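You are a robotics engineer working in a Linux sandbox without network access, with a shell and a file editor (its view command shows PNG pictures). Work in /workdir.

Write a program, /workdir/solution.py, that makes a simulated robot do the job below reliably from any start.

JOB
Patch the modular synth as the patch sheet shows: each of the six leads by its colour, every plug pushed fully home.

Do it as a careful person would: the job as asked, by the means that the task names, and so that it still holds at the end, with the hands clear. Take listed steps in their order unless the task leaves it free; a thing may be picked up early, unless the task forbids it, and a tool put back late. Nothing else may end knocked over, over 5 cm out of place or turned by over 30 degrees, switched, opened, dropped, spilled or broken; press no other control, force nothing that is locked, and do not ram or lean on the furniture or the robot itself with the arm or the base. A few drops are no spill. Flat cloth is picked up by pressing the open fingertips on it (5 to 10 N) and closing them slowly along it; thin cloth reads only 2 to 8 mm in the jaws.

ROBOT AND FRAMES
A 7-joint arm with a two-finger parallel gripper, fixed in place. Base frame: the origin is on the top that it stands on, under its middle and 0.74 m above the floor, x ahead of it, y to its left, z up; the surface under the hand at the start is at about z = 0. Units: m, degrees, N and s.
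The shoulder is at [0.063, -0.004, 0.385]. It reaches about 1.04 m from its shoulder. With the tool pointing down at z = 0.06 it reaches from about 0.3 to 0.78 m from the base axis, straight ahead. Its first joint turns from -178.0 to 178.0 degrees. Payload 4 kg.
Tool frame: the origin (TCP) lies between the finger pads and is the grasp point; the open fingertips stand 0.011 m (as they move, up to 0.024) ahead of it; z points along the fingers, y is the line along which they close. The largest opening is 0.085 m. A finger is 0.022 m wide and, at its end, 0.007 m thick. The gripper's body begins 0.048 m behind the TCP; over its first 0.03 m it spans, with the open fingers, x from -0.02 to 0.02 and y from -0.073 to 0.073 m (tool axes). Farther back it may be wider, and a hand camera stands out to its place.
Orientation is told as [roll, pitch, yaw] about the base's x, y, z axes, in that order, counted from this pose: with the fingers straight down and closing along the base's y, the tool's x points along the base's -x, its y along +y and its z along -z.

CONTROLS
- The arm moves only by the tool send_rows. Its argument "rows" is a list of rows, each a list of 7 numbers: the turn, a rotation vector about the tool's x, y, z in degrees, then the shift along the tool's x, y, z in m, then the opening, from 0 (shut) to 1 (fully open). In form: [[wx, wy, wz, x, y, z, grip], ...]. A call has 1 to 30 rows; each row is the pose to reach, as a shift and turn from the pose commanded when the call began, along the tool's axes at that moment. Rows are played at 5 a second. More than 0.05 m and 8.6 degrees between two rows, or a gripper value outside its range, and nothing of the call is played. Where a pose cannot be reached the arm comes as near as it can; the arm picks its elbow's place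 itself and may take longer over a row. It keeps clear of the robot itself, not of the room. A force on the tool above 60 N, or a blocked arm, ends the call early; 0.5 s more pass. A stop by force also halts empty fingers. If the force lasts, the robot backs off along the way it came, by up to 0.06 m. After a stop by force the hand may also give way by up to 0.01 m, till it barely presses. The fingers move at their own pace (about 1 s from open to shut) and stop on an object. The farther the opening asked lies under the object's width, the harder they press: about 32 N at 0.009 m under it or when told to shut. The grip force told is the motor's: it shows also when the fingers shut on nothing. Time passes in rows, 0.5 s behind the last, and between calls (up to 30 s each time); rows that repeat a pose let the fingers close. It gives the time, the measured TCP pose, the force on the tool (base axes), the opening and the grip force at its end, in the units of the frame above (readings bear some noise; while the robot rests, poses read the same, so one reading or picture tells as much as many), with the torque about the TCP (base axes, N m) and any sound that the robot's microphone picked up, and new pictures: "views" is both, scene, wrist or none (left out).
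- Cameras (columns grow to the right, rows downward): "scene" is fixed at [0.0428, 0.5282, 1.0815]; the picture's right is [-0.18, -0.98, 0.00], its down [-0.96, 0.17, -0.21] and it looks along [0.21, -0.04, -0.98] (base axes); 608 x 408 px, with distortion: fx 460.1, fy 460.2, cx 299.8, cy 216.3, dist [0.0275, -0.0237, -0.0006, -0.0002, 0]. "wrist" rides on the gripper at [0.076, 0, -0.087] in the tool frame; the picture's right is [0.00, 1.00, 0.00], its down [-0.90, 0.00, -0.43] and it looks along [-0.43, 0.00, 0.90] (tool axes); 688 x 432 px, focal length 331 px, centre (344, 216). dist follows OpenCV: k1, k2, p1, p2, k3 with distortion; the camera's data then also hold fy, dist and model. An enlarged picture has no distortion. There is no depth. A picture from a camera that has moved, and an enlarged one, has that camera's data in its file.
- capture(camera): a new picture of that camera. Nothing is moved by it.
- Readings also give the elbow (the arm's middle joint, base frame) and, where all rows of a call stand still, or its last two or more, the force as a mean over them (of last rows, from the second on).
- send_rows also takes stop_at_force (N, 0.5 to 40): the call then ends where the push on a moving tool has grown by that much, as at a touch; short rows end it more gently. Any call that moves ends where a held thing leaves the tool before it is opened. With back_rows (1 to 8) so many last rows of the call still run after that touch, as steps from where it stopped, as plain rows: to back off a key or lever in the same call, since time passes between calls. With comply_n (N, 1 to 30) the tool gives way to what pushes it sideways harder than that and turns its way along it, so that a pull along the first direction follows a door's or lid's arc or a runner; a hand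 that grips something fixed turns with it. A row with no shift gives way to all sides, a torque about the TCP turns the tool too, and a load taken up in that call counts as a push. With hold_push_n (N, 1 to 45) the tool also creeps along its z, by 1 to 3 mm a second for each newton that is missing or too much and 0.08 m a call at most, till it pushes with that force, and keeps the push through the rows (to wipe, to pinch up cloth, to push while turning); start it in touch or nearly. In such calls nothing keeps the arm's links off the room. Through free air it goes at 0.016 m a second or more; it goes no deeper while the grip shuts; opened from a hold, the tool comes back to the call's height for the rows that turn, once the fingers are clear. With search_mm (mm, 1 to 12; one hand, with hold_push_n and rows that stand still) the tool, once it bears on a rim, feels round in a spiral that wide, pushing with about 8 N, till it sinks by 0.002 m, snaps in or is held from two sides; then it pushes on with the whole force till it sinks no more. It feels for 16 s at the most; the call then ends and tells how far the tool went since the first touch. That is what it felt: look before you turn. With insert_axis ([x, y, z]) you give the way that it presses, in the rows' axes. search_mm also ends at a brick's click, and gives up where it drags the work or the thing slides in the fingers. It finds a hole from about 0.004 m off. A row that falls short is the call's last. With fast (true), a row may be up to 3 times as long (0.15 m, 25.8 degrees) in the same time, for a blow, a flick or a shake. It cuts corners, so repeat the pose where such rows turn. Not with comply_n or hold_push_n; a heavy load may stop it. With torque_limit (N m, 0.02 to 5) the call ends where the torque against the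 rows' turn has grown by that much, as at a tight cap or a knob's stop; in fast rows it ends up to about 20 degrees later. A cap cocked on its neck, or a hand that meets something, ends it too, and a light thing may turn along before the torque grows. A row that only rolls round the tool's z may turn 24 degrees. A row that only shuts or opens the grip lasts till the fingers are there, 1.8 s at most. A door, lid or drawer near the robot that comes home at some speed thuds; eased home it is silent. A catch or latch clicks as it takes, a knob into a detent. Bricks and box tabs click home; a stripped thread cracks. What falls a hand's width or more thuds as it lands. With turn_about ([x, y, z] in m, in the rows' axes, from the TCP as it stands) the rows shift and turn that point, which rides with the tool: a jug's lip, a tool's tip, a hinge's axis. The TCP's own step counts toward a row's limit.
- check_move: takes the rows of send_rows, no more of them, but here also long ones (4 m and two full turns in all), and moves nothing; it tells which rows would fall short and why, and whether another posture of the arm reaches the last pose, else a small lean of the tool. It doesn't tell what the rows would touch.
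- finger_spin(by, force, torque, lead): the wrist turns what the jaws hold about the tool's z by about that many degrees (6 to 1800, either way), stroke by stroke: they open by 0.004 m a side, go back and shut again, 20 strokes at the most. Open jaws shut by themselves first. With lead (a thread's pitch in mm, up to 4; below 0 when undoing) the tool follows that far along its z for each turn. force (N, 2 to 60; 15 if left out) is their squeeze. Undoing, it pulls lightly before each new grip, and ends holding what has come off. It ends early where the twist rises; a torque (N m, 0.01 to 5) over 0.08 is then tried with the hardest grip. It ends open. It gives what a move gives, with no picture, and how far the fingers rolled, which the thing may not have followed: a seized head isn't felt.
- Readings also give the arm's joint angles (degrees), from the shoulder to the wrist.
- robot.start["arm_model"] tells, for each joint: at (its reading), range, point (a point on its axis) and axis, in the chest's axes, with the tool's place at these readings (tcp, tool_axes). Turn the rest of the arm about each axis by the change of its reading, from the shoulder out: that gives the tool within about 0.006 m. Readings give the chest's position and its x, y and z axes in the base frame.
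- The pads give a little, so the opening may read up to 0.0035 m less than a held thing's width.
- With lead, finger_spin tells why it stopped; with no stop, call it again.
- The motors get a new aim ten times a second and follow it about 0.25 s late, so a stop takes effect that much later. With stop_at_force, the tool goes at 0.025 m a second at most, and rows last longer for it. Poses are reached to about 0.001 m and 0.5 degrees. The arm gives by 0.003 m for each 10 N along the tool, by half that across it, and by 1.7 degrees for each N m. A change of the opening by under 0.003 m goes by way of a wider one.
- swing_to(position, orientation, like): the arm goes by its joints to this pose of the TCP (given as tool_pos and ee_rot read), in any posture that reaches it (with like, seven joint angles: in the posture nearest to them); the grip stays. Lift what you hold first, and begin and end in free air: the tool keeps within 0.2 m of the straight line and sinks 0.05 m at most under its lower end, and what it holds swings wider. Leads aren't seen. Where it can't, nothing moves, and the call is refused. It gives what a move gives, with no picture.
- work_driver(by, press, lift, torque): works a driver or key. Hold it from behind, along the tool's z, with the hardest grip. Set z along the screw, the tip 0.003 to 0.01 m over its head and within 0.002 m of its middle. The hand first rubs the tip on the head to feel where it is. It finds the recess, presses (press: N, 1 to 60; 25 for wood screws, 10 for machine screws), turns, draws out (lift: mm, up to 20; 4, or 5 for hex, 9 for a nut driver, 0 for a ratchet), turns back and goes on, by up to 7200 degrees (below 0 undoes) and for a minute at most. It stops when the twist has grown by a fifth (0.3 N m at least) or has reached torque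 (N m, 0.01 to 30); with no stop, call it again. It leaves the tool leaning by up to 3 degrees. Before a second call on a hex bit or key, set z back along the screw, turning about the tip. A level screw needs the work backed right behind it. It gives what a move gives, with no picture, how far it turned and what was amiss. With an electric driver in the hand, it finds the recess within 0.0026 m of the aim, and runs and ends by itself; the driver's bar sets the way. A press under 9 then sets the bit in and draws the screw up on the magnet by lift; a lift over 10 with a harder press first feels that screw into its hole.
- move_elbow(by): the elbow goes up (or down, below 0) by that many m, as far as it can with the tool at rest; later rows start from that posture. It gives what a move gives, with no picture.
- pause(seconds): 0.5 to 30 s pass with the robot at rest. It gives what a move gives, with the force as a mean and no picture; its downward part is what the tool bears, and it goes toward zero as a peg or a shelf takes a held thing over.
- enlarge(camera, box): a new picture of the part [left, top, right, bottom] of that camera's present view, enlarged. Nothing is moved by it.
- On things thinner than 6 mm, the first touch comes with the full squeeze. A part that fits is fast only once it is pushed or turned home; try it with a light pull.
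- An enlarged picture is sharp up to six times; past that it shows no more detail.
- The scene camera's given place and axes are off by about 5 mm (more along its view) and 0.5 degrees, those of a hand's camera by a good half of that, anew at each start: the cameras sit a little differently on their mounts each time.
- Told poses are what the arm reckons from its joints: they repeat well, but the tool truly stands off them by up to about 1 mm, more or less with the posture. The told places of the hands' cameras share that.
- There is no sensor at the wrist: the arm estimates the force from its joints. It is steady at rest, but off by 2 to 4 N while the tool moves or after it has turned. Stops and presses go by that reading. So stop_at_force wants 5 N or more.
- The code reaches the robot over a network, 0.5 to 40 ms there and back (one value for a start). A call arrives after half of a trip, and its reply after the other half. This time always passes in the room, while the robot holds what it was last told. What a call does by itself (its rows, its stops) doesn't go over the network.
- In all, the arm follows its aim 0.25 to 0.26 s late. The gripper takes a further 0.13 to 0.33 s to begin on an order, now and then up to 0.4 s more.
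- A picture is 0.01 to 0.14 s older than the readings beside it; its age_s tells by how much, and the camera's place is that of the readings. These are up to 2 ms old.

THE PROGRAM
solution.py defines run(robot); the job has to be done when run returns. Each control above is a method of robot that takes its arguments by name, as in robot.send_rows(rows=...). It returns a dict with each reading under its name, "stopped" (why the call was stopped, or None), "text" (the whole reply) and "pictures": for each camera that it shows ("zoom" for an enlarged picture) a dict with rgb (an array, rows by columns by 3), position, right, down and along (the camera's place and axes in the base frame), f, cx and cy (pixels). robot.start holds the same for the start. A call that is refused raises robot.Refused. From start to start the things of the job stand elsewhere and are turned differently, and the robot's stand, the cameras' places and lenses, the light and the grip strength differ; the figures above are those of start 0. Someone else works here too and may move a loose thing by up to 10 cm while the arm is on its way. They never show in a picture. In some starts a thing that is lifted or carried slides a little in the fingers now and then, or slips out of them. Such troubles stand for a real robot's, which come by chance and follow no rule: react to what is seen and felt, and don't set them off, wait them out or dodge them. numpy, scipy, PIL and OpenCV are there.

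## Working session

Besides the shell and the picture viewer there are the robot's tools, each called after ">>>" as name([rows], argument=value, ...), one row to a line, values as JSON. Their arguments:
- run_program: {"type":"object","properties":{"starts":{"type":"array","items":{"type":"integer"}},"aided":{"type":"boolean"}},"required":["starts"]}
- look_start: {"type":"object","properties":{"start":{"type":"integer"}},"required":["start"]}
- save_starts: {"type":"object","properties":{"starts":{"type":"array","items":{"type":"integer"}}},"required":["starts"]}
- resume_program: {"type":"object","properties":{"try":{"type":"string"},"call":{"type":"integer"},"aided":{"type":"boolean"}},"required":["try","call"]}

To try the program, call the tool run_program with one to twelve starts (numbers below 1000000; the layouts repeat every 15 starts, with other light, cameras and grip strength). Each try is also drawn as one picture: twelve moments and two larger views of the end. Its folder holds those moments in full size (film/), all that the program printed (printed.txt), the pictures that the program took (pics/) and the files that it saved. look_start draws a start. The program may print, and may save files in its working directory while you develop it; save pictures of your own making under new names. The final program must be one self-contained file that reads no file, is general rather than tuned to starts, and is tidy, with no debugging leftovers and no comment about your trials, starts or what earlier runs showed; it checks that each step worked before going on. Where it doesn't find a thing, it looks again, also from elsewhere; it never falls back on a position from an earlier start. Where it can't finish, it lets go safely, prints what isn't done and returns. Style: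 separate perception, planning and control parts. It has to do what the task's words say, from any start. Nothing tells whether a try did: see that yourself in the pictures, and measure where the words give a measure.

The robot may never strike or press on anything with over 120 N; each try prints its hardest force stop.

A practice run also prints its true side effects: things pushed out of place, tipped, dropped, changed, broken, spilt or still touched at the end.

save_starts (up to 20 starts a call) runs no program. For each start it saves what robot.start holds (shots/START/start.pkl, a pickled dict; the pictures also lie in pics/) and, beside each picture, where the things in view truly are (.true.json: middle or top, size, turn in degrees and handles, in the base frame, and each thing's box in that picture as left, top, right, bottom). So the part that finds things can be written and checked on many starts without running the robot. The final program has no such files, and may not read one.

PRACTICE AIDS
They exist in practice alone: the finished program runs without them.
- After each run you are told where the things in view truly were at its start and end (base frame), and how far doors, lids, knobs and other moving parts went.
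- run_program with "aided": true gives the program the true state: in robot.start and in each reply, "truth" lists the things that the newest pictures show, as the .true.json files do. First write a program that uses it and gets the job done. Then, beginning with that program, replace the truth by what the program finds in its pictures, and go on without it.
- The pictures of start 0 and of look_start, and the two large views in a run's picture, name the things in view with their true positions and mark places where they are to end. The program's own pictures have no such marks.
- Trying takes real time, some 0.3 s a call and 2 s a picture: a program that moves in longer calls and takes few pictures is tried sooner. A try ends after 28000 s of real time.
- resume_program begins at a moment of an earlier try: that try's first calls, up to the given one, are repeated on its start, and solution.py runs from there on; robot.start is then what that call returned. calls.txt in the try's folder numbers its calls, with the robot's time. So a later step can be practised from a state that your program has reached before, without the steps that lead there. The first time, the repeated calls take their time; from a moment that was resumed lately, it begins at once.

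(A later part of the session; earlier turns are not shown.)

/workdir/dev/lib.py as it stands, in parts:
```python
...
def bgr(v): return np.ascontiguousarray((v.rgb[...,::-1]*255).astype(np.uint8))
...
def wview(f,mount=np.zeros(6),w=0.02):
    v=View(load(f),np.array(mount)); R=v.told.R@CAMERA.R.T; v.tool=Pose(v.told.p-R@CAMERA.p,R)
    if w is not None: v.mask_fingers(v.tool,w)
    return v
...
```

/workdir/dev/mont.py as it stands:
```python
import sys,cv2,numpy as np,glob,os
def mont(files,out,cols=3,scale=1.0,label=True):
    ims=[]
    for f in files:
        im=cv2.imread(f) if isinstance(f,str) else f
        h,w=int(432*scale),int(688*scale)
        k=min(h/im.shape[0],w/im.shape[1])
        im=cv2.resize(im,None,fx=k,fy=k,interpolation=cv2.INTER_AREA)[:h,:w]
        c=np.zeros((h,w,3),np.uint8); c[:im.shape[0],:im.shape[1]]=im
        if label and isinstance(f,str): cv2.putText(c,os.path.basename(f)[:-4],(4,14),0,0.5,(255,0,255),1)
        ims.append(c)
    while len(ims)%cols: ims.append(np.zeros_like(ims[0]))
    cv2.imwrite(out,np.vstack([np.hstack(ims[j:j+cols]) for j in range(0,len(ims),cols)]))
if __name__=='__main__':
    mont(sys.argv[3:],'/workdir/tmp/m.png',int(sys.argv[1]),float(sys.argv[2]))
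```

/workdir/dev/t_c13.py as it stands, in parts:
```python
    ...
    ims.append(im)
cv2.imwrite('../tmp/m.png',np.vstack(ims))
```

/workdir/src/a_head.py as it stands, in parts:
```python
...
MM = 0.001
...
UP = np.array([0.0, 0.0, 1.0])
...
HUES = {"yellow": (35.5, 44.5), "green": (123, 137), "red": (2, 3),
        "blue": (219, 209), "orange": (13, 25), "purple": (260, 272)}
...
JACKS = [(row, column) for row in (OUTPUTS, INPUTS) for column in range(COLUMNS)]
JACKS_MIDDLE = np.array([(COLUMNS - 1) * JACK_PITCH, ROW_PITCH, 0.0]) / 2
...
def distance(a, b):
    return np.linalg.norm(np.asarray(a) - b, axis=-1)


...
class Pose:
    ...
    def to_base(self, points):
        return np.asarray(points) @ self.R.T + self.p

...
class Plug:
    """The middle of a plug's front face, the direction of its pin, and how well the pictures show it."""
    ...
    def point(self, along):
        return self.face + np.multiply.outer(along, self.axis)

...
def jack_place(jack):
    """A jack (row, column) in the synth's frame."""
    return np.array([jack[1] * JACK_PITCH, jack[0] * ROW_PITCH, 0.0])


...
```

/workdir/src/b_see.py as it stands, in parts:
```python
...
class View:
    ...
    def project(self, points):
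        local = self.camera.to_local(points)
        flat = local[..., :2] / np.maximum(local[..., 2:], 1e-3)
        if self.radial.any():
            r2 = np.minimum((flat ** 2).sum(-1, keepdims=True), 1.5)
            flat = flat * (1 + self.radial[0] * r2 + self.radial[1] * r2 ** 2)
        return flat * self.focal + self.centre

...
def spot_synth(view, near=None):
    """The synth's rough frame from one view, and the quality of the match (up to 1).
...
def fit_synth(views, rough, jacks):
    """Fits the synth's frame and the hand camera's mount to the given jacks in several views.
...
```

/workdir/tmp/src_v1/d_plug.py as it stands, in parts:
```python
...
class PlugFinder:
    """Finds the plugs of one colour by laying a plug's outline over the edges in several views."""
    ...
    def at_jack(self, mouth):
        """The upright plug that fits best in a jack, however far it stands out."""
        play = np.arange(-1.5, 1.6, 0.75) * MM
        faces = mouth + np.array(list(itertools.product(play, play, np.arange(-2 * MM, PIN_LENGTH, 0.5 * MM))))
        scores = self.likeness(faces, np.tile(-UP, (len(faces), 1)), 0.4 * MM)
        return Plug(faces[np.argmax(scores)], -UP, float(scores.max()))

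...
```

```bash
cd /workdir; cat src/o_transfer.py
```

```text
def grip_for(slant):
    """A plug in the tool frame, held with the given angle between its axis and the fingers.

    The pads reach down to the plug's underside and leave its front face free.
    """
    axis, above = np.array([np.sin(slant), 0, np.cos(slant)]), np.array([np.cos(slant), 0, -np.sin(slant)])
    corners = PAD_CORNER * np.array([[1, 1, 1], [-1, 1, 1]])
    free = np.interp(slant / DEG, (30, 60, 80, 120), (5 * MM, 3.5 * MM, 1 * MM, 3 * MM))
    return Plug((corners[1] @ axis + free) * axis + ((corners @ above).min() + BODY_RADIUS) * above, axis)


def slant_of(held):
    return np.arctan2(held.axis[0], held.axis[2])


def holding(held, plug, side):
    """The tool pose that puts the held plug in the place of `plug`, with the jaws closing along `side`."""
    under = unit(np.cross(held.axis, JAW_AXIS))
    on_tool = np.column_stack([held.axis, np.cross(under, held.axis), under])
    axes = np.column_stack([plug.axis, side, np.cross(plug.axis, side)]) @ on_tool.T
    return Pose(plug.face - axes @ held.face, axes)


def carrying(held, face, lean, dip=90 * DEG):
    """The tool pose that holds a plug at `face`, its pin dipping from the azimuth `lean`."""
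    return holding(held, Plug(face, heading(lean, -dip)), heading(lean - 90 * DEG))


def backed_off(pose, by):
    return pose.shifted(-by * pose.R[:, 2])


def sampled(waypoints, steps=3):
    """Places and axes along straight lines through the waypoints."""
    p, R = np.array([pose.p for pose in waypoints]), np.array([pose.R for pose in waypoints])
    leg, share = np.repeat(np.arange(len(p) - 1), steps), np.tile(np.arange(1, steps + 1) / steps, len(p) - 1)[:, None]
    turns = rotvec_of(R[:-1].transpose(0, 2, 1) @ R[1:])
    places, axes = p[leg] + share * (p[leg + 1] - p[leg]), R[leg] @ turn(share * turns[leg])
    return np.vstack([p[:1], places]), np.vstack([R[:1], axes])


def shortfall(value, wanted):
    return np.maximum(0, 1 - value / wanted) ** 2


class Grasp:
    """A way to pick a plug up, with the hand turned by `skew` from the plug's heading.

    The closing jaws straighten a skewed plug.
    """

    PIVOT, MOST_ASKEW, STEEP = 16 * MM, 42 * DEG, 55 * DEG

    def __init__(self, room, plug, slant, skew):
        side = heading(azimuth_of(plug.axis) + skew - 90 * DEG)
        axis = unit(plug.axis - (plug.axis @ side) * side)
        self.askew = abs(np.arcsin(plug.axis @ side))
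        self.held = grip_for(slant)
        self.opening = RELEASE_OPENING if plug.axis[2] < -0.98 else PICK_OPENING + 0.25 * MM * self.askew / DEG
        self.pose = holding(self.held, Plug(plug.point(-self.PIVOT) + self.PIVOT * axis, axis), side)
        self.over = self.pose.shifted(20 * MM * np.cross(side, axis))
        self.under = self.pose.shifted(-4 * MM * np.cross(side, axis))
        self.lifted = self.pose.shifted(20 * MM * UP)
        # The pictures are taken with a steeper hand, which keeps it off the cable.
        hover = backed_off(self.pose, 75 * MM).shifted(10 * MM * UP)
        steeper = -max(self.STEEP + np.arcsin(hover.R[2, 2]), 0) * np.sign(hover.R[2, 0]) * side
        hover = room.kinematics.uncramped(hover.turned(steeper, plug.middle), plug.middle)
        self.lookouts = [hover.shifted(way * 35 * MM * hover.R[:, 1]) for way in (-1, 1)]
        entry = self.lookouts[0].shifted(max(room.CRUISE_HEIGHT - hover.p[2], 0) * UP)
        self.entry = room.kinematics.uncramped(entry, entry.p)

    def gap(self, room):
        way = [self.entry, *self.lookouts, self.over, self.pose.toward(self.over, 0.2)]
        return room.hand_gap(*sampled(way), self.opening).min()


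@dataclass
class Transfer:
    """How a plug is picked up, from which posture, and which way the hand leans at the end."""
    cost: float
    grasp: Grasp
    lean: float
    posture: np.ndarray


def strain_along(room, q, p, R, slack=0.0):
    """The cost of following each path from each posture; it is infinite where the arm cannot.

    `slack` is the share of the safety margins that may be used up.
    """
    kinematics = room.kinematics
    leeway, gap, jerk = np.full(len(q), np.inf), np.full(len(q), np.inf), np.zeros(len(q))
    for k in range(p.shape[1]):
        before, q = q, kinematics.follow(q, p[:, k], R[:, k])
        leeway, gap = np.minimum(leeway, kinematics.leeway(q)), np.minimum(gap, room.arm_gap(q))
        jerk = np.maximum(jerk, np.abs(q - before).max(1))
    cost = 1.5 * shortfall(leeway, 12 * DEG) + 2 * shortfall(gap, 30 * MM) + jerk + 0.3 * q[:, 2] ** 2
    return np.where((leeway > -slack * 2.5 * DEG) & (gap > -slack * 8 * MM) & (jerk < 70 * DEG), cost, np.inf)


def plan_transfer(room, current, plug, delivery, swing=True):
    """The best way to pick a plug up such that the delivery can follow without letting go; else None.

    Without `swing` the arm goes on from its current posture.
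    """
    low_room = room.with_floor(min(room.floor, plug.middle[2] - 12 * MM, delivery.place[2] - 12 * MM))
    tool, best = room.kinematics.pose_at(current), None
    for slant in delivery.SLANTS:
        slant_cost = delivery.SLANT_COST * abs(slant - delivery.SLANTS[0])
        if best and best.cost < slant_cost + 1.5:
            break
        leans = delivery.leans(low_room, grip_for(slant))[:8]
        options = []
        for skew in np.arange(-170, 181, 10) * DEG:
            grasp = Grasp(room, plug, slant, skew)
            if grasp.askew < Grasp.MOST_ASKEW and grasp.gap(low_room) > 0:
                cost = slant_cost + 4 * grasp.askew ** 2 + 0.5 * abs(skew) * np.hypot(*plug.axis[:2])
                cost += (plug.axis[2] ** 2 * wrapped(azimuth_of(plug.axis) + skew - delivery.facing)) ** 2
                cost += 0 if swing else grasp.pose.angle_to(tool) ** 2
                options += [Transfer(cost + lean_cost, grasp, lean, None) for lean, lean_cost in leans]
        options.sort(key=lambda option: option.cost)
        for k in range(0, min(len(options), 96), 16):
            if not best or options[k].cost + 0.5 < best.cost:
                found = best_of(options[k:k + 16], room, low_room, current, delivery, swing)
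                best = found if found and (not best or found.cost < best.cost) else best
    return best


def best_of(options, room, low_room, current, delivery, swing):
    """The cheapest of the transfers that the arm can follow, completed with its posture and strain; else None."""
    kinematics = room.kinematics
    lead_in = [] if swing else [kinematics.pose_at(current)]
    paths, free = [], []
    for option in options:
        grasp = option.grasp
        route = [grasp.lifted] + delivery.route(kinematics, grasp.held, grasp.lifted, option.lean)
        if low_room.hand_gap(*sampled(route), 2 * BODY_RADIUS).min() > 0:
            free.append(option)
            paths.append(sampled((lead_in or [grasp.entry, *grasp.lookouts]) + [grasp.pose] + route[1:]))
    if not free:
        return None
    p, R = map(np.array, zip(*paths))
    if swing:
        q, index = kinematics.postures(p[:, 0], R[:, 0], SWIVELS)
    else:
        q, index = np.tile(current, (len(p), 1)), np.arange(len(p))
    if not len(q):
        return None
    cost = (np.array([option.cost for option in free])[index] + strain_along(room, q, p[index], R[index])
            + 0.15 * posture_cost(kinematics, q, current))
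    k = np.argmin(cost)
    return Transfer(cost[k], free[index[k]].grasp, free[index[k]].lean, q[k]) if np.isfinite(cost[k]) else None


def choose_transfer(room, current, plugs, deliveries):
    """The cheapest (plug, transfer, delivery), else None; each delivery comes with a cost of its own."""
    least, choice = np.inf, None
    for (delivery, extra), plug in itertools.product(deliveries, plugs):
        plan = plan_transfer(room, current, plug, delivery) if extra < least else None
        if plan and plan.cost + extra < least:
            least, choice = plan.cost + extra, (plug, plan, delivery)
    return choice


def plan_lean(room, current, held, delivery):
    """The best way for the hand to lean at the end, now that it holds the plug as `held`; else None."""
    start = room.kinematics.pose_at(current)
    low_room = room.with_floor(min(room.floor, delivery.place[2] - 12 * MM))
    leans = delivery.leans(low_room, held)
    if not leans:
        return None
    paths = [sampled([start] + delivery.route(room.kinematics, held, start, lean)) for lean, _ in leans]
    p, R = map(np.array, zip(*paths))
    costs = strain_along(room, np.tile(current, (len(p), 1)), p, R, slack=1.0) + [cost for _, cost in leans]
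    return leans[np.argmin(costs)][0] if np.isfinite(costs.min()) else None


def ground_under(point):
    """Where a plug that is let down at a point of the synth's frame comes to rest: on or at the panel, or beside it."""
    return np.r_[point[:2], 0.0 if point[0] > PANEL_U[0] - 80 * MM else TRAY_HEIGHT - PANEL_HEIGHT]


def search_spots(expected, anchor):
    """Where in the synth's frame a plug is sought: first where it should be, then on and round the synth."""
    spots = [(u, 0.055) for u in (-0.08, 0.07, 0.2, 0.33)] + [(u, v) for u in (0.02, 0.22) for v in (-0.07, 0.18)]
    spots += [(u, v) for u in (-0.21, -0.42) for v in (-0.06, 0.16, 0.33)]
    if anchor is not None:
        spots = [spot for spot in spots if distance(spot, jack_place(anchor)[:2]) < CABLE_LENGTH + 60 * MM]
    spots.sort(key=lambda spot: distance(spot, expected[:2]))
    return [expected] + [np.r_[spot, -PANEL_HEIGHT / 2] for spot in spots]


def lines_of_sight(spot):
    """Two directions from which the synth's sides hide nothing at a point; all in the synth's frame."""
    low, high = np.transpose([PANEL_U, PANEL_V]) + [[15 * MM], [-15 * MM]]
    outward = unit([*(spot[:2] - np.clip(spot[:2], low, high) + [0, 10 * MM]), 0])
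    return unit([UP + 0.4 * outward + side * 0.3 * np.cross(outward, UP) for side in (1, -1)])


def other_end(plug):
    """The other plug of a lead that lies straight."""
    return Plug(plug.point(-CABLE_LENGTH - 2 * SLEEVE_END), -plug.axis)


def rear_end(synth, plug):
    """The rear plug of a lead that lies straight and level, given one of its plugs."""
    level = Plug(plug.face, heading(azimuth_of(plug.axis)))
    return level if level.axis @ synth.R[:, 1] > 0 else other_end(level)


class Delivery:
    """Carries a plug to `place`, where the hand had best lean toward the azimuth `facing`.

    The lead's other plug is either seated in the jack `anchor`, or hangs free and touches down at `landing`.
    """

    OVER_LOOPS = 75 * MM
    HANGING = 0.205  # how far the free plug's tip hangs under the held plug
    OVERHANG = 58 * MM  # and how far behind it
    OUTWARD = 4  # after so many poses of a route the lead is let come to rest

    def __init__(self, synth, place, facing, anchor, landing):
        self.synth, self.place, self.facing, self.anchor, self.landing = synth, place, facing, anchor, landing

    def route(self, kinematics, held, start, lean):
        """The tool's poses from `start` to just over the place."""
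        plug, ending = held.carried_by(start), self.ending(held, lean)
        if self.anchor is not None:
            lift = max(self.synth.p[2] + 0.6 * self.OVER_LOOPS - plug.face[2], 0)
            slack = 0.1 * (self.synth.to_base(jack_place(self.anchor)) - plug.face) * [1, 1, 0]
            lifted = start.shifted(lift * UP + slack)
            poses = [lifted.toward(ending[0], share) for share in (0, 0.25, 0.5, 0.75)]
        else:
            height, dip = self.synth.p[2] + self.OVER_LOOPS + self.HANGING, 90 * DEG - slant_of(held)
            over_landing = self.landing + self.OVERHANG * heading(self.facing)
            lifted = Pose(start.p, start.R @ turn(-max(0, 0.75 * dip + np.arcsin(plug.axis[2])) * JAW_AXIS))
            lifted = lifted.shifted((height - held.carried_by(lifted).face[2]) * UP - 0.1 * plug.axis * [1, 1, 0])
            high = carrying(held, np.r_[over_landing[:2], height], self.facing, dip)
            touch = carrying(held, over_landing + self.HANGING * UP, self.facing, dip)
            back = 0.1 * plug.axis[2] ** 2 * start.R[:, 2] * [-1, -1, 0]
            poses = [start.toward(lifted, 0.5).shifted(back), lifted, lifted.toward(high, 0.5), high, touch]
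        return [kinematics.uncramped(pose, pose.to_base(held.face)) for pose in poses + ending[:1]] + ending[1:]


class Insertion(Delivery):
    """Carries a plug to a jack, upright.

    A free other plug is laid out to the left, and the farther it gets from the synth, the more toward the front.
    So that it stays on the mat, it goes no farther that way than the lead reached as it lay at the plug `resting`.
    """

    SLANTS, SLANT_COST = np.array([30, 34, 38, 43]) * DEG, 8
    HOVER = PIN_LENGTH + 6 * MM
    STRETCH = 0.25  # how far to the left of the jack the free plug comes down
    LANE = 22 * MM

    def __init__(self, synth, resting, anchor, jack):
        u = jack_place(jack)[0] - self.STRETCH
        end = other_end(resting).seen_from(synth)
        front = end.middle[1] + max((u - end.middle[0]) * end.axis[0], 0)
        landing = synth.to_base(ground_under([u, min(max(u + 0.18, front), ROW_PITCH)]))
        facing = azimuth_of(synth.R[:, 1]) + (-30 if anchor is None else 45) * DEG
        super().__init__(synth, synth.to_base(jack_place(jack)), facing, anchor, landing)
        self.jack = jack

    def gaps(self, room, held, leans):
        """The room that the hand has at the jack for each lean."""
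        poses = [carrying(grip_for(slant_of(held)), self.place + 3 * MM * UP, lean) for lean in leans]
        return room.hand_gap(np.array([q.p for q in poses]), np.array([q.R for q in poses]), RELEASE_OPENING)

    def leans(self, room, held):
        """The ways that the hand can lean at the jack, each with its cost."""
        offsets = np.arange(-165, 181, 15) * DEG
        gaps = self.gaps(room, held, self.facing + offsets)
        costs = offsets ** 2 + 3 * shortfall(gaps, 6 * MM)
        return [(self.facing + offsets[k], costs[k]) for k in np.argsort(costs) if gaps[k] > 0]

    def ending(self, held, lean):
        """A lead that trails is drawn in low behind the jack's row, so that its cable stays stretched."""
        trailing = [(-50 * MM, self.LANE, 30 * MM), (-5 * MM, self.LANE, self.HOVER), (0, 0, self.HOVER)]
        offsets = trailing if self.anchor is None else [(0, 0, self.OVER_LOOPS), (0, 0, self.HOVER)]
        return [carrying(held, self.place + self.synth.R @ offset, lean) for offset in offsets]


class Placement(Delivery):
    """Lays a plug down anew, when it cannot be picked up at a slant fit for plugging.

    The plug of an anchored lead is laid out to the left, and that of a loose lead as the plug `resting`.
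    """

    SLANTS, SLANT_COST = np.array([80, 70, 90, 60, 100, 50, 110, 40, 120, 30]) * DEG, 2
    STRETCH = 0.205

    def __init__(self, synth, resting, anchor):
        if anchor is not None:
            face = ground_under([jack_place(anchor)[0] - self.STRETCH, ROW_PITCH / 2]) + BODY_RADIUS * UP
            resting = Plug(face, heading(195 * DEG)).carried_by(synth)
        landing = other_end(resting).tail - BODY_RADIUS * UP
        super().__init__(synth, resting.face, azimuth_of(resting.axis), anchor, landing)

    def leans(self, room, held):
        """The headings that the plug may get, each with its cost."""
        return [(self.facing + offset, offset ** 2) for offset in np.array([0, -25, 25, -50]) * DEG]

    def ending(self, held, lean):
        over = np.r_[self.place[:2], self.synth.p[2] + 0.6 * self.OVER_LOOPS]
        return [carrying(held, face, lean, 0.0) for face in (over, self.place + 4 * MM * UP)]


def jack_order(jacks):
    """The order in which a lead's jacks are taken.

    The free plug is laid out to the left of the first one.  It should stay on or at the panel, or else get
    as far from the synth's side as it can.
    """
    left, right = sorted(jacks, key=lambda jack: jack[1])
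    return [right, left] if jack_place(right)[0] > 0.1 else [left, right]


def lead_order(patch):
    """The colours from right to left, so that the panel is clear where each lead is laid out."""
    return sorted(patch, key=lambda colour: sorted(jack[1] for jack in patch[colour]), reverse=True)
```

```bash
cd /workdir; cp solution.py tmp/solution_v2.py; cp -r src tmp/src_v2
```

```text
(no output)
```

>>> run_program(starts=[73001,73032,73063,73094,73125,73156,73187,73218,73249,73280,73311,73342])

```text
start 73001: the program ran to its end; ended at 750 s after 401 calls; force stops 0; side effects: none; picture: runs/034_start73001/film.png
truly, at the start (base frame, m): yellow patch lead middle [0.337, 0.275, 0.012]; yellow patch plug middle [0.204, 0.266, 0.014], turned -86.0 degrees; yellow patch plug middle [0.47, 0.283, 0.014], turned -86.0 degrees; green patch lead middle [0.334, 0.315, 0.012]; green patch plug middle [0.202, 0.306, 0.014], turned -86.0 degrees; green patch plug middle [0.467, 0.323, 0.014], turned -86.0 degrees; red patch lead middle [0.332, 0.355, 0.012]; red patch plug middle [0.199, 0.346, 0.014], turned -86.0 degrees; red patch plug middle [0.464, 0.363, 0.014], turned -86.0 degrees; blue patch lead middle [0.329, 0.395, 0.012]; blue patch plug middle [0.196, 0.386, 0.014], turned -86.0 degrees; blue patch plug middle [0.462, 0.403, 0.014], turned -86.0 degrees; orange patch lead middle [0.327, 0.435, 0.012]; orange patch plug middle [0.194, 0.426, 0.014], turned -86.0 degrees; orange patch plug middle [0.459, 0.443, 0.014], turned -86.0 degrees; purple patch lead middle [0.324, 0.474, 0.012]
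truly, at the end (base frame, m): yellow patch lead middle [0.271, 0.145, 0.122]; yellow patch plug middle [0.316, 0.126, 0.064], turned -164.0 degrees; yellow patch plug middle [0.276, 0.181, 0.064], turned -63.0 degrees; green patch lead middle [0.272, 0.113, 0.125]; green patch plug middle [0.276, 0.153, 0.065], turned 127.0 degrees; green patch plug middle [0.318, 0.07, 0.064], turned -107.0 degrees; red patch lead middle [0.274, 0.058, 0.125]; red patch plug middle [0.277, 0.097, 0.064], turned 132.0 degrees; red patch plug middle [0.319, 0.014, 0.064], turned -64.0 degrees; blue patch lead middle [0.276, 0.04, 0.092]; blue patch plug middle [0.278, 0.069, 0.064], turned 150.0 degrees; blue patch plug middle [0.319, -0.014, 0.064], turned -65.0 degrees; orange patch lead middle [0.275, -0.029, 0.128]; orange patch plug middle [0.279, -0.015, 0.064], turned 155.0 degrees; orange patch plug middle [0.32, -0.042, 0.064], turned -105.0 degrees; purple patch lead middle [0.28, -0.015, 0.126]
All six leads are patched.

start 73032: the program ran to its end; ended at 754 s after 433 calls; force stops 0; side effects: none; picture: runs/034_start73032/film.png
truly, at the start (base frame, m): yellow patch lead middle [0.313, 0.394, 0.012]; yellow patch plug middle [0.181, 0.38, 0.014], turned -84.0 degrees; yellow patch plug middle [0.446, 0.408, 0.014], turned -84.0 degrees; green patch lead middle [0.309, 0.434, 0.012]; green patch plug middle [0.177, 0.42, 0.014], turned -84.0 degrees; green patch plug middle [0.441, 0.448, 0.014], turned -84.0 degrees; red patch lead middle [0.305, 0.474, 0.012]; red patch plug middle [0.173, 0.46, 0.014], turned -84.0 degrees; red patch plug middle [0.437, 0.488, 0.014], turned -84.0 degrees; blue patch lead middle [0.3, 0.514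, 0.012]; blue patch plug middle [0.168, 0.499, 0.014], turned -84.0 degrees; blue patch plug middle [0.433, 0.528, 0.014], turned -84.0 degrees; orange patch lead middle [0.296, 0.553, 0.012]; orange patch plug middle [0.164, 0.539, 0.014], turned -84.0 degrees; orange patch plug middle [0.428, 0.568, 0.014], turned -84.0 degrees; purple patch lead middle [0.292, 0.593, 0.012]
truly, at the end (base frame, m): yellow patch lead middle [0.264, 0.22, 0.116]; yellow patch plug middle [0.293, 0.216, 0.064], turned 178.0 degrees; yellow patch plug middle [0.256, 0.274, 0.064], turned -68.0 degrees; green patch lead middle [0.254, 0.21, 0.129]; green patch plug middle [0.254, 0.246, 0.064], turned 150.0 degrees; green patch plug middle [0.29, 0.16, 0.064], turned -112.0 degrees; red patch lead middle [0.246, 0.152, 0.125]; red patch plug middle [0.251, 0.19, 0.064], turned 139.0 degrees; red patch plug middle [0.287, 0.104, 0.064], turned -66.0 degrees; blue patch lead middle [0.245, 0.133, 0.094]; blue patch plug middle [0.25, 0.163, 0.064], turned 149.0 degrees; blue patch plug middle [0.285, 0.076, 0.064], turned -69.0 degrees; orange patch lead middle [0.239, 0.065, 0.127]; orange patch plug middle [0.245, 0.079, 0.064], turned 145.0 degrees; orange patch plug middle [0.284, 0.048, 0.064], turned -109.0 degrees; purple patch lead middle [0.246, 0.079, 0.126]
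All six leads are patched.

start 73063: the program ran to its end; ended at 751 s after 424 calls; force stops 0; side effects: none; picture: runs/034_start73063/film.png
truly, at the start (base frame, m): yellow patch lead middle [0.306, 0.433, 0.012]; yellow patch plug middle [0.173, 0.437, 0.014], turned -92.0 degrees; yellow patch plug middle [0.439, 0.429, 0.014], turned -92.0 degrees; green patch lead middle [0.307, 0.473, 0.012]; green patch plug middle [0.175, 0.477, 0.014], turned -92.0 degrees; green patch plug middle [0.44, 0.469, 0.014], turned -92.0 degrees; red patch lead middle [0.309, 0.514, 0.012]; red patch plug middle [0.176, 0.517, 0.014], turned -92.0 degrees; red patch plug middle [0.442, 0.509, 0.014], turned -92.0 degrees; blue patch lead middle [0.31, 0.553, 0.012]; blue patch plug middle [0.177, 0.557, 0.014], turned -92.0 degrees; blue patch plug middle [0.443, 0.549, 0.014], turned -92.0 degrees; orange patch lead middle [0.311, 0.593, 0.012]; orange patch plug middle [0.178, 0.597, 0.014], turned -92.0 degrees; orange patch plug middle [0.444, 0.589, 0.014], turned -92.0 degrees; purple patch lead middle [0.312, 0.633, 0.012]
truly, at the end (base frame, m): yellow patch lead middle [0.216, 0.268, 0.118]; yellow patch plug middle [0.268, 0.249, 0.064], turned -138.0 degrees; yellow patch plug middle [0.218, 0.296, 0.064], turned -52.0 degrees; green patch lead middle [0.228, 0.229, 0.126]; green patch plug middle [0.224, 0.268, 0.064], turned 155.0 degrees; green patch plug middle [0.28, 0.194, 0.064], turned -98.0 degrees; red patch lead middle [0.24, 0.176, 0.125]; red patch plug middle [0.235, 0.214, 0.064], turned 140.0 degrees; red patch plug middle [0.291, 0.139, 0.064], turned -52.0 degrees; blue patch lead middle [0.243, 0.157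, 0.093]; blue patch plug middle [0.241, 0.186, 0.064], turned 157.0 degrees; blue patch plug middle [0.297, 0.112, 0.064], turned -53.0 degrees; orange patch lead middle [0.256, 0.089, 0.128]; orange patch plug middle [0.258, 0.104, 0.064], turned 158.0 degrees; orange patch plug middle [0.303, 0.085, 0.064], turned -94.0 degrees; purple patch lead middle [0.258, 0.105, 0.126]
All six leads are patched.

start 73094: the program ran to its end; ended at 795 s after 443 calls; force stops 0; side effects: none; picture: runs/034_start73094/film.png
truly, at the start (base frame, m): yellow patch lead middle [0.256, 0.397, 0.012]; yellow patch plug middle [0.124, 0.388, 0.014], turned -86.0 degrees; yellow patch plug middle [0.389, 0.405, 0.014], turned -87.0 degrees; green patch lead middle [0.254, 0.436, 0.012]; green patch plug middle [0.121, 0.428, 0.014], turned -86.0 degrees; green patch plug middle [0.387, 0.445, 0.014], turned -87.0 degrees; red patch lead middle [0.251, 0.476, 0.012]; red patch plug middle [0.119, 0.468, 0.014], turned -86.0 degrees; red patch plug middle [0.384, 0.484, 0.014], turned -87.0 degrees; blue patch lead middle [0.249, 0.516, 0.012]; blue patch plug middle [0.116, 0.508, 0.014], turned -86.0 degrees; blue patch plug middle [0.382, 0.524, 0.014], turned -87.0 degrees; orange patch lead middle [0.247, 0.556, 0.012]; orange patch plug middle [0.114, 0.548, 0.014], turned -86.0 degrees; orange patch plug middle [0.379, 0.564, 0.014], turned -87.0 degrees; purple patch lead middle [0.244, 0.596, 0.012]
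truly, at the end (base frame, m): yellow patch lead middle [0.229, 0.269, 0.124]; yellow patch plug middle [0.271, 0.249, 0.064], turned -172.0 degrees; yellow patch plug middle [0.234, 0.307, 0.064], turned -69.0 degrees; green patch lead middle [0.229, 0.238, 0.128]; green patch plug middle [0.233, 0.279, 0.064], turned 140.0 degrees; green patch plug middle [0.268, 0.193, 0.064], turned -98.0 degrees; red patch lead middle [0.224, 0.186, 0.125]; red patch plug middle [0.229, 0.223, 0.064], turned 143.0 degrees; red patch plug middle [0.264, 0.137, 0.064], turned -67.0 degrees; blue patch lead middle [0.223, 0.166, 0.092]; blue patch plug middle [0.228, 0.195, 0.064], turned 145.0 degrees; blue patch plug middle [0.262, 0.109, 0.064], turned -69.0 degrees; orange patch lead middle [0.216, 0.099, 0.127]; orange patch plug middle [0.222, 0.111, 0.064], turned 145.0 degrees; orange patch plug middle [0.261, 0.081, 0.064], turned -111.0 degrees; purple patch lead middle [0.223, 0.112, 0.126]
All six leads are patched.

start 73125: the program ran to its end; ended at 722 s after 393 calls; force stops 0; side effects: none; picture: runs/034_start73125/film.png
truly, at the start (base frame, m): yellow patch lead middle [0.293, 0.401, 0.012]; yellow patch plug middle [0.161, 0.417, 0.014], turned -97.0 degrees; yellow patch plug middle [0.425, 0.384, 0.014], turned -97.0 degrees; green patch lead middle [0.298, 0.44, 0.012]; green patch plug middle [0.166, 0.457, 0.014], turned -97.0 degrees; green patch plug middle [0.43, 0.424, 0.014], turned -97.0 degrees; red patch lead middle [0.303, 0.48, 0.012]; red patch plug middle [0.171, 0.497, 0.014], turned -97.0 degrees; red patch plug middle [0.435, 0.464, 0.014], turned -97.0 degrees; blue patch lead middle [0.308, 0.52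, 0.012]; blue patch plug middle [0.176, 0.536, 0.014], turned -97.0 degrees; blue patch plug middle [0.44, 0.503, 0.014], turned -97.0 degrees; orange patch lead middle [0.313, 0.56, 0.012]; orange patch plug middle [0.181, 0.576, 0.014], turned -97.0 degrees; orange patch plug middle [0.445, 0.543, 0.014], turned -97.0 degrees; purple patch lead middle [0.318, 0.599, 0.012]
truly, at the end (base frame, m): yellow patch lead middle [0.274, 0.253, 0.118]; yellow patch plug middle [0.312, 0.246, 0.064], turned -169.0 degrees; yellow patch plug middle [0.273, 0.303, 0.064], turned -65.0 degrees; green patch lead middle [0.27, 0.239, 0.126]; green patch plug middle [0.273, 0.275, 0.064], turned 147.0 degrees; green patch plug middle [0.312, 0.19, 0.064], turned -109.0 degrees; red patch lead middle [0.27, 0.18, 0.126]; red patch plug middle [0.272, 0.219, 0.064], turned 142.0 degrees; red patch plug middle [0.312, 0.134, 0.064], turned -64.0 degrees; blue patch lead middle [0.269, 0.162, 0.094]; blue patch plug middle [0.272, 0.191, 0.064], turned 146.0 degrees; blue patch plug middle [0.311, 0.106, 0.064], turned -65.0 degrees; orange patch lead middle [0.266, 0.093, 0.128]; orange patch plug middle [0.271, 0.107, 0.064], turned 149.0 degrees; orange patch plug middle [0.311, 0.078, 0.064], turned -107.0 degrees; purple patch lead middle [0.272, 0.108, 0.126]
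All six leads are patched.

start 73156: the program ran to its end; ended at 739 s after 399 calls; force stops 0; side effects: none; picture: runs/034_start73156/film.png
truly, at the start (base frame, m): yellow patch lead middle [0.322, 0.339, 0.012]; yellow patch plug middle [0.189, 0.338, 0.014], turned -90.0 degrees; yellow patch plug middle [0.455, 0.34, 0.014], turned -90.0 degrees; green patch lead middle [0.322, 0.379, 0.012]; green patch plug middle [0.188, 0.378, 0.014], turned -90.0 degrees; green patch plug middle [0.454, 0.38, 0.014], turned -90.0 degrees; red patch lead middle [0.321, 0.419, 0.012]; red patch plug middle [0.188, 0.418, 0.014], turned -90.0 degrees; red patch plug middle [0.454, 0.42, 0.014], turned -90.0 degrees; blue patch lead middle [0.321, 0.459, 0.012]; blue patch plug middle [0.188, 0.458, 0.014], turned -90.0 degrees; blue patch plug middle [0.454, 0.46, 0.014], turned -90.0 degrees; orange patch lead middle [0.321, 0.499, 0.012]; orange patch plug middle [0.188, 0.498, 0.014], turned -90.0 degrees; orange patch plug middle [0.454, 0.5, 0.014], turned -90.0 degrees; purple patch lead middle [0.32, 0.539, 0.012]
truly, at the end (base frame, m): yellow patch lead middle [0.291, 0.162, 0.12]; yellow patch plug middle [0.324, 0.155, 0.064], turned 170.0 degrees; yellow patch plug middle [0.286, 0.213, 0.064], turned -65.0 degrees; green patch lead middle [0.284, 0.149, 0.128]; green patch plug middle [0.285, 0.185, 0.064], turned 148.0 degrees; green patch plug middle [0.322, 0.1, 0.064], turned -110.0 degrees; red patch lead middle [0.278, 0.09, 0.125]; red patch plug middle [0.283, 0.129, 0.064], turned 139.0 degrees; red patch plug middle [0.32, 0.044, 0.064], turned -64.0 degrees; blue patch lead middle [0.278, 0.072, 0.093];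 blue patch plug middle [0.282, 0.101, 0.064], turned 142.0 degrees; blue patch plug middle [0.319, 0.016, 0.064], turned -66.0 degrees; orange patch lead middle [0.274, 0.003, 0.127]; orange patch plug middle [0.279, 0.017, 0.064], turned 146.0 degrees; orange patch plug middle [0.319, -0.012, 0.064], turned -108.0 degrees; purple patch lead middle [0.28, 0.018, 0.126]
All six leads are patched.

start 73187: the program ran to its end; ended at 700 s after 392 calls; force stops 0; side effects: none; picture: runs/034_start73187/film.png
truly, at the start (base frame, m): yellow patch lead middle [0.297, 0.437, 0.012]; yellow patch plug middle [0.165, 0.453, 0.014], turned -97.0 degrees; yellow patch plug middle [0.429, 0.42, 0.014], turned -97.0 degrees; green patch lead middle [0.302, 0.476, 0.012]; green patch plug middle [0.17, 0.493, 0.014], turned -97.0 degrees; green patch plug middle [0.434, 0.46, 0.014], turned -97.0 degrees; red patch lead middle [0.307, 0.516, 0.012]; red patch plug middle [0.175, 0.532, 0.014], turned -97.0 degrees; red patch plug middle [0.439, 0.499, 0.014], turned -97.0 degrees; blue patch lead middle [0.312, 0.556, 0.012]; blue patch plug middle [0.18, 0.572, 0.014], turned -97.0 degrees; blue patch plug middle [0.444, 0.539, 0.014], turned -97.0 degrees; orange patch lead middle [0.317, 0.595, 0.012]; orange patch plug middle [0.185, 0.612, 0.014], turned -97.0 degrees; orange patch plug middle [0.449, 0.579, 0.014], turned -97.0 degrees; purple patch lead middle [0.322, 0.635, 0.012]
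truly, at the end (base frame, m): yellow patch lead middle [0.236, 0.264, 0.12]; yellow patch plug middle [0.288, 0.249, 0.064], turned -155.0 degrees; yellow patch plug middle [0.238, 0.295, 0.064], turned -50.0 degrees; green patch lead middle [0.248, 0.228, 0.126]; green patch plug middle [0.243, 0.268, 0.064], turned 159.0 degrees; green patch plug middle [0.3, 0.194, 0.064], turned -95.0 degrees; red patch lead middle [0.26, 0.174, 0.125]; red patch plug middle [0.255, 0.213, 0.064], turned 158.0 degrees; red patch plug middle [0.312, 0.139, 0.064], turned -53.0 degrees; blue patch lead middle [0.264, 0.156, 0.093]; blue patch plug middle [0.261, 0.185, 0.064], turned 161.0 degrees; blue patch plug middle [0.317, 0.112, 0.064], turned -53.0 degrees; orange patch lead middle [0.276, 0.088, 0.127]; orange patch plug middle [0.278, 0.103, 0.064], turned 165.0 degrees; orange patch plug middle [0.323, 0.084, 0.064], turned -95.0 degrees; purple patch lead middle [0.278, 0.104, 0.125]
All six leads are patched.

start 73218: the program ran to its end; ended at 756 s after 436 calls; force stops 0; side effects: none; picture: runs/034_start73218/film.png
truly, at the start (base frame, m): yellow patch lead middle [0.52, 0.108, 0.012]; yellow patch plug middle [0.446, 0.218, 0.014], turned -146.0 degrees; yellow patch plug middle [0.594, -0.003, 0.014], turned -146.0 degrees; green patch lead middle [0.553, 0.13, 0.012]; green patch plug middle [0.48, 0.241, 0.014], turned -146.0 degrees; green patch plug middle [0.627, 0.019, 0.014], turned -146.0 degrees; red patch lead middle [0.587, 0.152, 0.012]; red patch plug middle [0.513, 0.263, 0.014], turned -146.0 degrees; red patch plug middle [0.66, 0.041, 0.014], turned -146.0 degrees; blue patch lead middle [0.62, 0.174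, 0.012]; blue patch plug middle [0.546, 0.285, 0.014], turned -146.0 degrees; blue patch plug middle [0.694, 0.063, 0.014], turned -146.0 degrees; orange patch lead middle [0.653, 0.196, 0.012]; orange patch plug middle [0.58, 0.307, 0.014], turned -146.0 degrees; orange patch plug middle [0.727, 0.086, 0.014], turned -146.0 degrees; purple patch lead middle [0.687, 0.218, 0.012]
truly, at the end (base frame, m): yellow patch lead middle [0.331, 0.046, 0.117]; yellow patch plug middle [0.355, -0.007, 0.064], turned 158.0 degrees; yellow patch plug middle [0.351, 0.062, 0.064], turned -97.0 degrees; green patch lead middle [0.313, 0.007, 0.127]; green patch plug middle [0.336, 0.038, 0.064], turned 119.0 degrees; green patch plug middle [0.324, -0.054, 0.064], turned -141.0 degrees; red patch lead middle [0.282, -0.04, 0.125]; red patch plug middle [0.306, -0.009, 0.064], turned 104.0 degrees; red patch plug middle [0.294, -0.102, 0.064], turned -99.0 degrees; blue patch lead middle [0.272, -0.056, 0.093]; blue patch plug middle [0.291, -0.033, 0.064], turned 117.0 degrees; blue patch plug middle [0.279, -0.125, 0.064], turned -100.0 degrees; orange patch lead middle [0.233, -0.114, 0.128]; orange patch plug middle [0.246, -0.103, 0.065], turned 130.0 degrees; orange patch plug middle [0.264, -0.149, 0.064], turned -140.0 degrees; purple patch lead middle [0.247, -0.103, 0.126]
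All six leads are patched.

start 73249: the program ran to its end; ended at 725 s after 413 calls; force stops 0; side effects: none; picture: runs/034_start73249/film.png
truly, at the start (base frame, m): yellow patch lead middle [0.304, 0.386, 0.012]; yellow patch plug middle [0.171, 0.388, 0.014], turned -91.0 degrees; yellow patch plug middle [0.437, 0.385, 0.014], turned -91.0 degrees; green patch lead middle [0.304, 0.426, 0.012]; green patch plug middle [0.171, 0.428, 0.014], turned -91.0 degrees; green patch plug middle [0.437, 0.425, 0.014], turned -91.0 degrees; red patch lead middle [0.305, 0.466, 0.012]; red patch plug middle [0.172, 0.468, 0.014], turned -91.0 degrees; red patch plug middle [0.438, 0.465, 0.014], turned -91.0 degrees; blue patch lead middle [0.305, 0.506, 0.012]; blue patch plug middle [0.172, 0.508, 0.014], turned -91.0 degrees; blue patch plug middle [0.438, 0.505, 0.014], turned -91.0 degrees; orange patch lead middle [0.306, 0.546, 0.012]; orange patch plug middle [0.173, 0.548, 0.014], turned -91.0 degrees; orange patch plug middle [0.439, 0.545, 0.014], turned -91.0 degrees; purple patch lead middle [0.306, 0.586, 0.012]
truly, at the end (base frame, m): yellow patch lead middle [0.268, 0.229, 0.125]; yellow patch plug middle [0.309, 0.214, 0.064], turned -169.0 degrees; yellow patch plug middle [0.269, 0.27, 0.064], turned -64.0 degrees; green patch lead middle [0.269, 0.208, 0.126]; green patch plug middle [0.31, 0.158, 0.064], turned -107.0 degrees; red patch lead middle [0.266, 0.148, 0.125]; red patch plug middle [0.269, 0.186, 0.064], turned 135.0 degrees; red patch plug middle [0.31, 0.102, 0.064], turned -62.0 degrees; blue patch lead middle [0.266, 0.129, 0.099]; blue patch plug middle [0.27, 0.158, 0.064], turned 150.0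 degrees; blue patch plug middle [0.311, 0.074, 0.064], turned -67.0 degrees; orange patch lead middle [0.265, 0.06, 0.127]; orange patch plug middle [0.27, 0.074, 0.064], turned 148.0 degrees; orange patch plug middle [0.311, 0.046, 0.064], turned -107.0 degrees; purple patch lead middle [0.271, 0.075, 0.126]; purple patch plug middle [0.27, 0.13, 0.064], turned 146.0 degrees
All six leads are patched.

start 73280: the program ran to its end; ended at 716 s after 397 calls; force stops 0; side effects: none; picture: runs/034_start73280/film.png
truly, at the start (base frame, m): yellow patch lead middle [0.322, 0.367, 0.012]; yellow patch plug middle [0.189, 0.373, 0.014], turned -92.0 degrees; yellow patch plug middle [0.454, 0.361, 0.014], turned -93.0 degrees; green patch lead middle [0.323, 0.407, 0.012]; green patch plug middle [0.191, 0.413, 0.014], turned -92.0 degrees; green patch plug middle [0.456, 0.401, 0.014], turned -93.0 degrees; red patch lead middle [0.325, 0.447, 0.012]; red patch plug middle [0.192, 0.453, 0.014], turned -92.0 degrees; red patch plug middle [0.458, 0.441, 0.014], turned -93.0 degrees; blue patch lead middle [0.327, 0.487, 0.012]; blue patch plug middle [0.194, 0.493, 0.014], turned -92.0 degrees; blue patch plug middle [0.46, 0.481, 0.014], turned -93.0 degrees; orange patch lead middle [0.329, 0.527, 0.012]; orange patch plug middle [0.196, 0.533, 0.014], turned -92.0 degrees; orange patch plug middle [0.461, 0.521, 0.014], turned -93.0 degrees; purple patch lead middle [0.33, 0.567, 0.012]
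truly, at the end (base frame, m): yellow patch lead middle [0.244, 0.221, 0.118]; yellow patch plug middle [0.298, 0.204, 0.064], turned -152.0 degrees; yellow patch plug middle [0.246, 0.249, 0.064], turned -51.0 degrees; green patch lead middle [0.259, 0.183, 0.126]; green patch plug middle [0.253, 0.222, 0.064], turned 160.0 degrees; green patch plug middle [0.311, 0.15, 0.064], turned -97.0 degrees; red patch lead middle [0.271, 0.129, 0.125]; red patch plug middle [0.266, 0.168, 0.064], turned 153.0 degrees; red patch plug middle [0.324, 0.095, 0.064], turned -51.0 degrees; blue patch lead middle [0.276, 0.111, 0.093]; blue patch plug middle [0.272, 0.141, 0.064], turned 160.0 degrees; blue patch plug middle [0.331, 0.068, 0.064], turned -53.0 degrees; orange patch lead middle [0.29, 0.044, 0.127]; orange patch plug middle [0.292, 0.059, 0.064], turned 160.0 degrees; orange patch plug middle [0.337, 0.041, 0.064], turned -93.0 degrees; purple patch lead middle [0.292, 0.06, 0.126]
All six leads are patched.

start 73311: the program ran to its end; ended at 710 s after 395 calls; force stops 0; side effects: none; picture: runs/034_start73311/film.png
truly, at the start (base frame, m): yellow patch lead middle [0.342, 0.382, 0.012]; yellow patch plug middle [0.209, 0.381, 0.014], turned -90.0 degrees; yellow patch plug middle [0.475, 0.382, 0.014], turned -90.0 degrees; green patch lead middle [0.342, 0.421, 0.012]; green patch plug middle [0.209, 0.421, 0.014], turned -90.0 degrees; green patch plug middle [0.475, 0.422, 0.014], turned -90.0 degrees; red patch lead middle [0.342, 0.462, 0.012]; red patch plug middle [0.209, 0.461, 0.014], turned -90.0 degrees; red patch plug middle [0.475, 0.462, 0.014], turned -90.0 degrees; blue patch lead middle [0.341, 0.502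, 0.012]; blue patch plug middle [0.209, 0.501, 0.014], turned -90.0 degrees; blue patch plug middle [0.474, 0.502, 0.014], turned -90.0 degrees; orange patch lead middle [0.341, 0.542, 0.012]; orange patch plug middle [0.208, 0.541, 0.014], turned -90.0 degrees; orange patch plug middle [0.474, 0.542, 0.014], turned -90.0 degrees; purple patch lead middle [0.341, 0.582, 0.012]
truly, at the end (base frame, m): yellow patch lead middle [0.275, 0.229, 0.11]; yellow patch plug middle [0.294, 0.228, 0.064], turned -170.0 degrees; yellow patch plug middle [0.258, 0.286, 0.064], turned -68.0 degrees; green patch lead middle [0.253, 0.221, 0.128]; green patch plug middle [0.256, 0.258, 0.064], turned 140.0 degrees; green patch plug middle [0.29, 0.172, 0.064], turned -112.0 degrees; red patch lead middle [0.246, 0.163, 0.125]; red patch plug middle [0.252, 0.202, 0.064], turned 141.0 degrees; red patch plug middle [0.287, 0.116, 0.064], turned -67.0 degrees; blue patch lead middle [0.245, 0.145, 0.094]; blue patch plug middle [0.251, 0.174, 0.064], turned 145.0 degrees; blue patch plug middle [0.285, 0.088, 0.064], turned -67.0 degrees; orange patch lead middle [0.238, 0.077, 0.126]; orange patch plug middle [0.245, 0.091, 0.064], turned 144.0 degrees; orange patch plug middle [0.283, 0.06, 0.064], turned -108.0 degrees; purple patch lead middle [0.245, 0.091, 0.126]
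All six leads are patched.

start 73342: the program ran to its end; ended at 716 s after 395 calls; force stops 0; side effects: none; picture: runs/034_start73342/film.png
truly, at the start (base frame, m): yellow patch lead middle [0.346, 0.41, 0.012]; yellow patch plug middle [0.213, 0.403, 0.014], turned -87.0 degrees; yellow patch plug middle [0.479, 0.417, 0.014], turned -87.0 degrees; green patch lead middle [0.344, 0.45, 0.012]; green patch plug middle [0.211, 0.443, 0.014], turned -87.0 degrees; green patch plug middle [0.476, 0.457, 0.014], turned -87.0 degrees; red patch lead middle [0.342, 0.49, 0.012]; red patch plug middle [0.209, 0.483, 0.014], turned -87.0 degrees; red patch plug middle [0.474, 0.497, 0.014], turned -87.0 degrees; blue patch lead middle [0.339, 0.53, 0.012]; blue patch plug middle [0.207, 0.523, 0.014], turned -87.0 degrees; blue patch plug middle [0.472, 0.537, 0.014], turned -87.0 degrees; orange patch lead middle [0.337, 0.57, 0.012]; orange patch plug middle [0.205, 0.563, 0.014], turned -87.0 degrees; orange patch plug middle [0.47, 0.577, 0.014], turned -87.0 degrees; purple patch lead middle [0.335, 0.61, 0.012]
truly, at the end (base frame, m): yellow patch lead middle [0.24, 0.261, 0.122]; yellow patch plug middle [0.285, 0.24, 0.064], turned -169.0 degrees; yellow patch plug middle [0.246, 0.297, 0.064], turned -63.0 degrees; green patch lead middle [0.24, 0.23, 0.125]; green patch plug middle [0.245, 0.269, 0.064], turned 138.0 degrees; green patch plug middle [0.283, 0.184, 0.064], turned -109.0 degrees; red patch lead middle [0.239, 0.175, 0.125]; red patch plug middle [0.244, 0.213, 0.064], turned 144.0 degrees; red patch plug middle [0.282, 0.128, 0.064], turned -66.0 degrees; blue patch lead middle [0.238, 0.156, 0.098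]; blue patch plug middle [0.243, 0.185, 0.064], turned 145.0 degrees; blue patch plug middle [0.281, 0.1, 0.064], turned -67.0 degrees; orange patch lead middle [0.235, 0.087, 0.128]; orange patch plug middle [0.241, 0.101, 0.064], turned 151.0 degrees; orange patch plug middle [0.28, 0.072, 0.064], turned -108.0 degrees; purple patch lead middle [0.242, 0.102, 0.126]
All six leads are patched.
```

```bash
cd /workdir/dev; export OMP_NUM_THREADS=1 OPENBLAS_NUM_THREADS=1; ls ../runs/034_start73001; ls ../runs/034_start73001/pics | tail -16; cat > verify.py <<'E'
from lib import *
PATCH=dict(yellow=((0,0),(1,2)),green=((0,1),(1,4)),red=((0,3),(1,6)),blue=((0,4),(1,7)),orange=((0,7),(1,8)),purple=((0,5),(1,9)))
rows=[]
for run in sorted(glob.glob(f'../runs/{sys.argv[1]}_*')):
    P=sorted(glob.glob(run+'/pics/*.png'),key=lambda f:int(os.path.basename(f).split('_')[0]))
    W=[wview(f) for f in P if 'wrist' in f][:9]
    found=[spot_synth(v) for v in W]; rough=max(found,key=lambda x:x[1])[0]
    S,mount=fit_synth([v for v,f in zip(W,found) if f[1]>.5 and distance(v.camera.p,rough.to_base(JACKS_MIDDLE))<.33],rough,JACKS)
    Z=[wview(f,mount) for f in P[-6:]]; res={}
    for c in HUES:
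        for h in (0,1):
            F=PlugFinder(Z[3*h:3*h+3],c)
            for j in PATCH[c]:
                if j[1]//5==h: m=S.to_base(jack_place(j)); p=F.at_jack(m); res[c,j]=(p.score,(p.face-m)[2]/MM)
    ref=np.median([z for (c,j),(s,z) in res.items() if c!='purple'])
    print(run[8:],'purple',['s%.2f %+.1fmm'%(res['purple',j][0],res['purple',j][1]-ref) for j in PATCH['purple']],'green out s%.2f %+.1f'%(res['green',(0,1)][0],res['green',(0,1)][1]-ref),'all: min score %.2f max %+.1f'%(min(s for s,z in res.values()),max(z for s,z in res.values())-ref))
    for j in PATCH['purple']:
        p=Plug(S.to_base(jack_place(j)),-UP)
        v=max(Z[3:],key=lambda v:PlugFinder([v],'purple').at_jack(p.face).score)
        c=v.project(p.point(-.008)); up=v.project(p.point(-.018))-c; k=distance(p.face,v.camera.p)/v.focal[0]*5000
        M=cv2.getRotationMatrix2D(tuple(c),np.degrees(np.arctan2(up[0],-up[1])),k); M[:,2]+=120-c
        im=cv2.warpAffine(bgr(v),M,(240,240),flags=cv2.INTER_CUBIC); cv2.putText(im,run[-5:]+str(j),(3,14),0,.5,(0,255,0),1); rows.append(im)
mont(rows,'../tmp/m.png',6,1)
E
python verify.py 034
```

```text
calls.txt
film
film.png
pics
printed.txt
solution.py
423_zoom.json
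423_zoom.png
432_wrist.json
432_wrist.png
435_zoom.json
435_zoom.png
438_zoom.json
438_zoom.png
441_zoom.json
441_zoom.png
444_zoom.json
444_zoom.png
447_zoom.json
447_zoom.png
450_zoom.json
450_zoom.png
034_start73001 purple ['s0.22 -0.5mm', 's0.32 +1.0mm'] green out s0.27 +2.0 all: min score 0.22 max +2.0
034_start73032 purple ['s0.18 -0.5mm', 's0.27 +1.0mm'] green out s0.26 +0.0 all: min score 0.18 max +1.0
034_start73063 purple ['s0.22 +0.0mm', 's0.28 +0.0mm'] green out s0.27 +1.0 all: min score 0.22 max +1.0
034_start73094 purple ['s0.23 -0.5mm', 's0.31 +0.0mm'] green out s0.27 +0.0 all: min score 0.23 max +0.5
034_start73125 purple ['s0.23 -1.0mm', 's0.32 +0.5mm'] green out s0.29 +0.0 all: min score 0.23 max +1.0
034_start73156 purple ['s0.24 -0.5mm', 's0.27 -0.5mm'] green out s0.25 +0.0 all: min score 0.24 max +0.5
034_start73187 purple ['s0.23 +0.5mm', 's0.35 +0.0mm'] green out s0.29 -1.0 all: min score 0.23 max +1.0
034_start73218 purple ['s0.22 +0.5mm', 's0.26 +0.0mm'] green out s0.25 +1.0 all: min score 0.22 max +1.0
034_start73249 purple ['s0.28 +0.5mm', 's0.33 +0.5mm'] green out s0.28 +0.5 all: min score 0.28 max +0.5
034_start73280 purple ['s0.21 -0.5mm', 's0.32 +0.5mm'] green out s0.29 -0.5 all: min score 0.21 max +1.0
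034_start73311 purple ['s0.25 +0.5mm', 's0.28 +1.0mm'] green out s0.24 +0.5 all: min score 0.24 max +1.0
034_start73342 purple ['s0.29 +1.0mm', 's0.31 +0.0mm'] green out s0.28 +0.0 all: min score 0.28 max +1.0
```

View /workdir/tmp/m.png

```text
read_image /workdir/tmp/m.png failed: ret.returncode=1, ret.stderr=b'convert: the picture is 4128x1728 pixels; each side may be at most 4096\n'
```

```bash
cd /workdir/dev; python - <<'E'
import cv2,numpy as np
m=cv2.imread('../tmp/m.png'); T=[]
for r in range(4):
    row=[]
    for c in range(6):
        t=m[r*432:(r+1)*432,c*688:(c+1)*688]; ys,xs=np.nonzero(t.max(-1)>0)
        row.append(cv2.resize(t[ys.min():ys.max()+1,xs.min():xs.max()+1],(260,260),interpolation=cv2.INTER_AREA))
    T.append(np.hstack(row))
cv2.imwrite('../tmp/purple_034.png',np.vstack(T))
E
cat ../runs/034_start73094/printed.txt | tail -3; head -30 ../runs/034_start73094/calls.txt | cut -c1-150
```

```text
All six leads are patched.
1 1.4 s send_rows
2 4.0 s swing_to
3 5.1 s pause
4 5.1 s enlarge
5 7.0 s swing_to
6 8.1 s pause
7 8.1 s capture
8 11.9 s swing_to
9 12.9 s pause
10 12.9 s capture
11 16.7 s swing_to
12 17.7 s pause
13 17.7 s capture
14 20.1 s swing_to
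15 21.1 s pause
16 21.1 s capture
17 23.7 s swing_to
18 24.7 s pause
19 24.7 s capture
20 30.8 s swing_to
21 32.5 s swing_to
22 33.5 s pause
23 33.5 s capture
24 36.0 s swing_to
25 37.0 s pause
26 37.0 s capture
27 52.3 s swing_to
28 53.8 s send_rows
29 54.9 s pause
30 54.9 s enlarge
```

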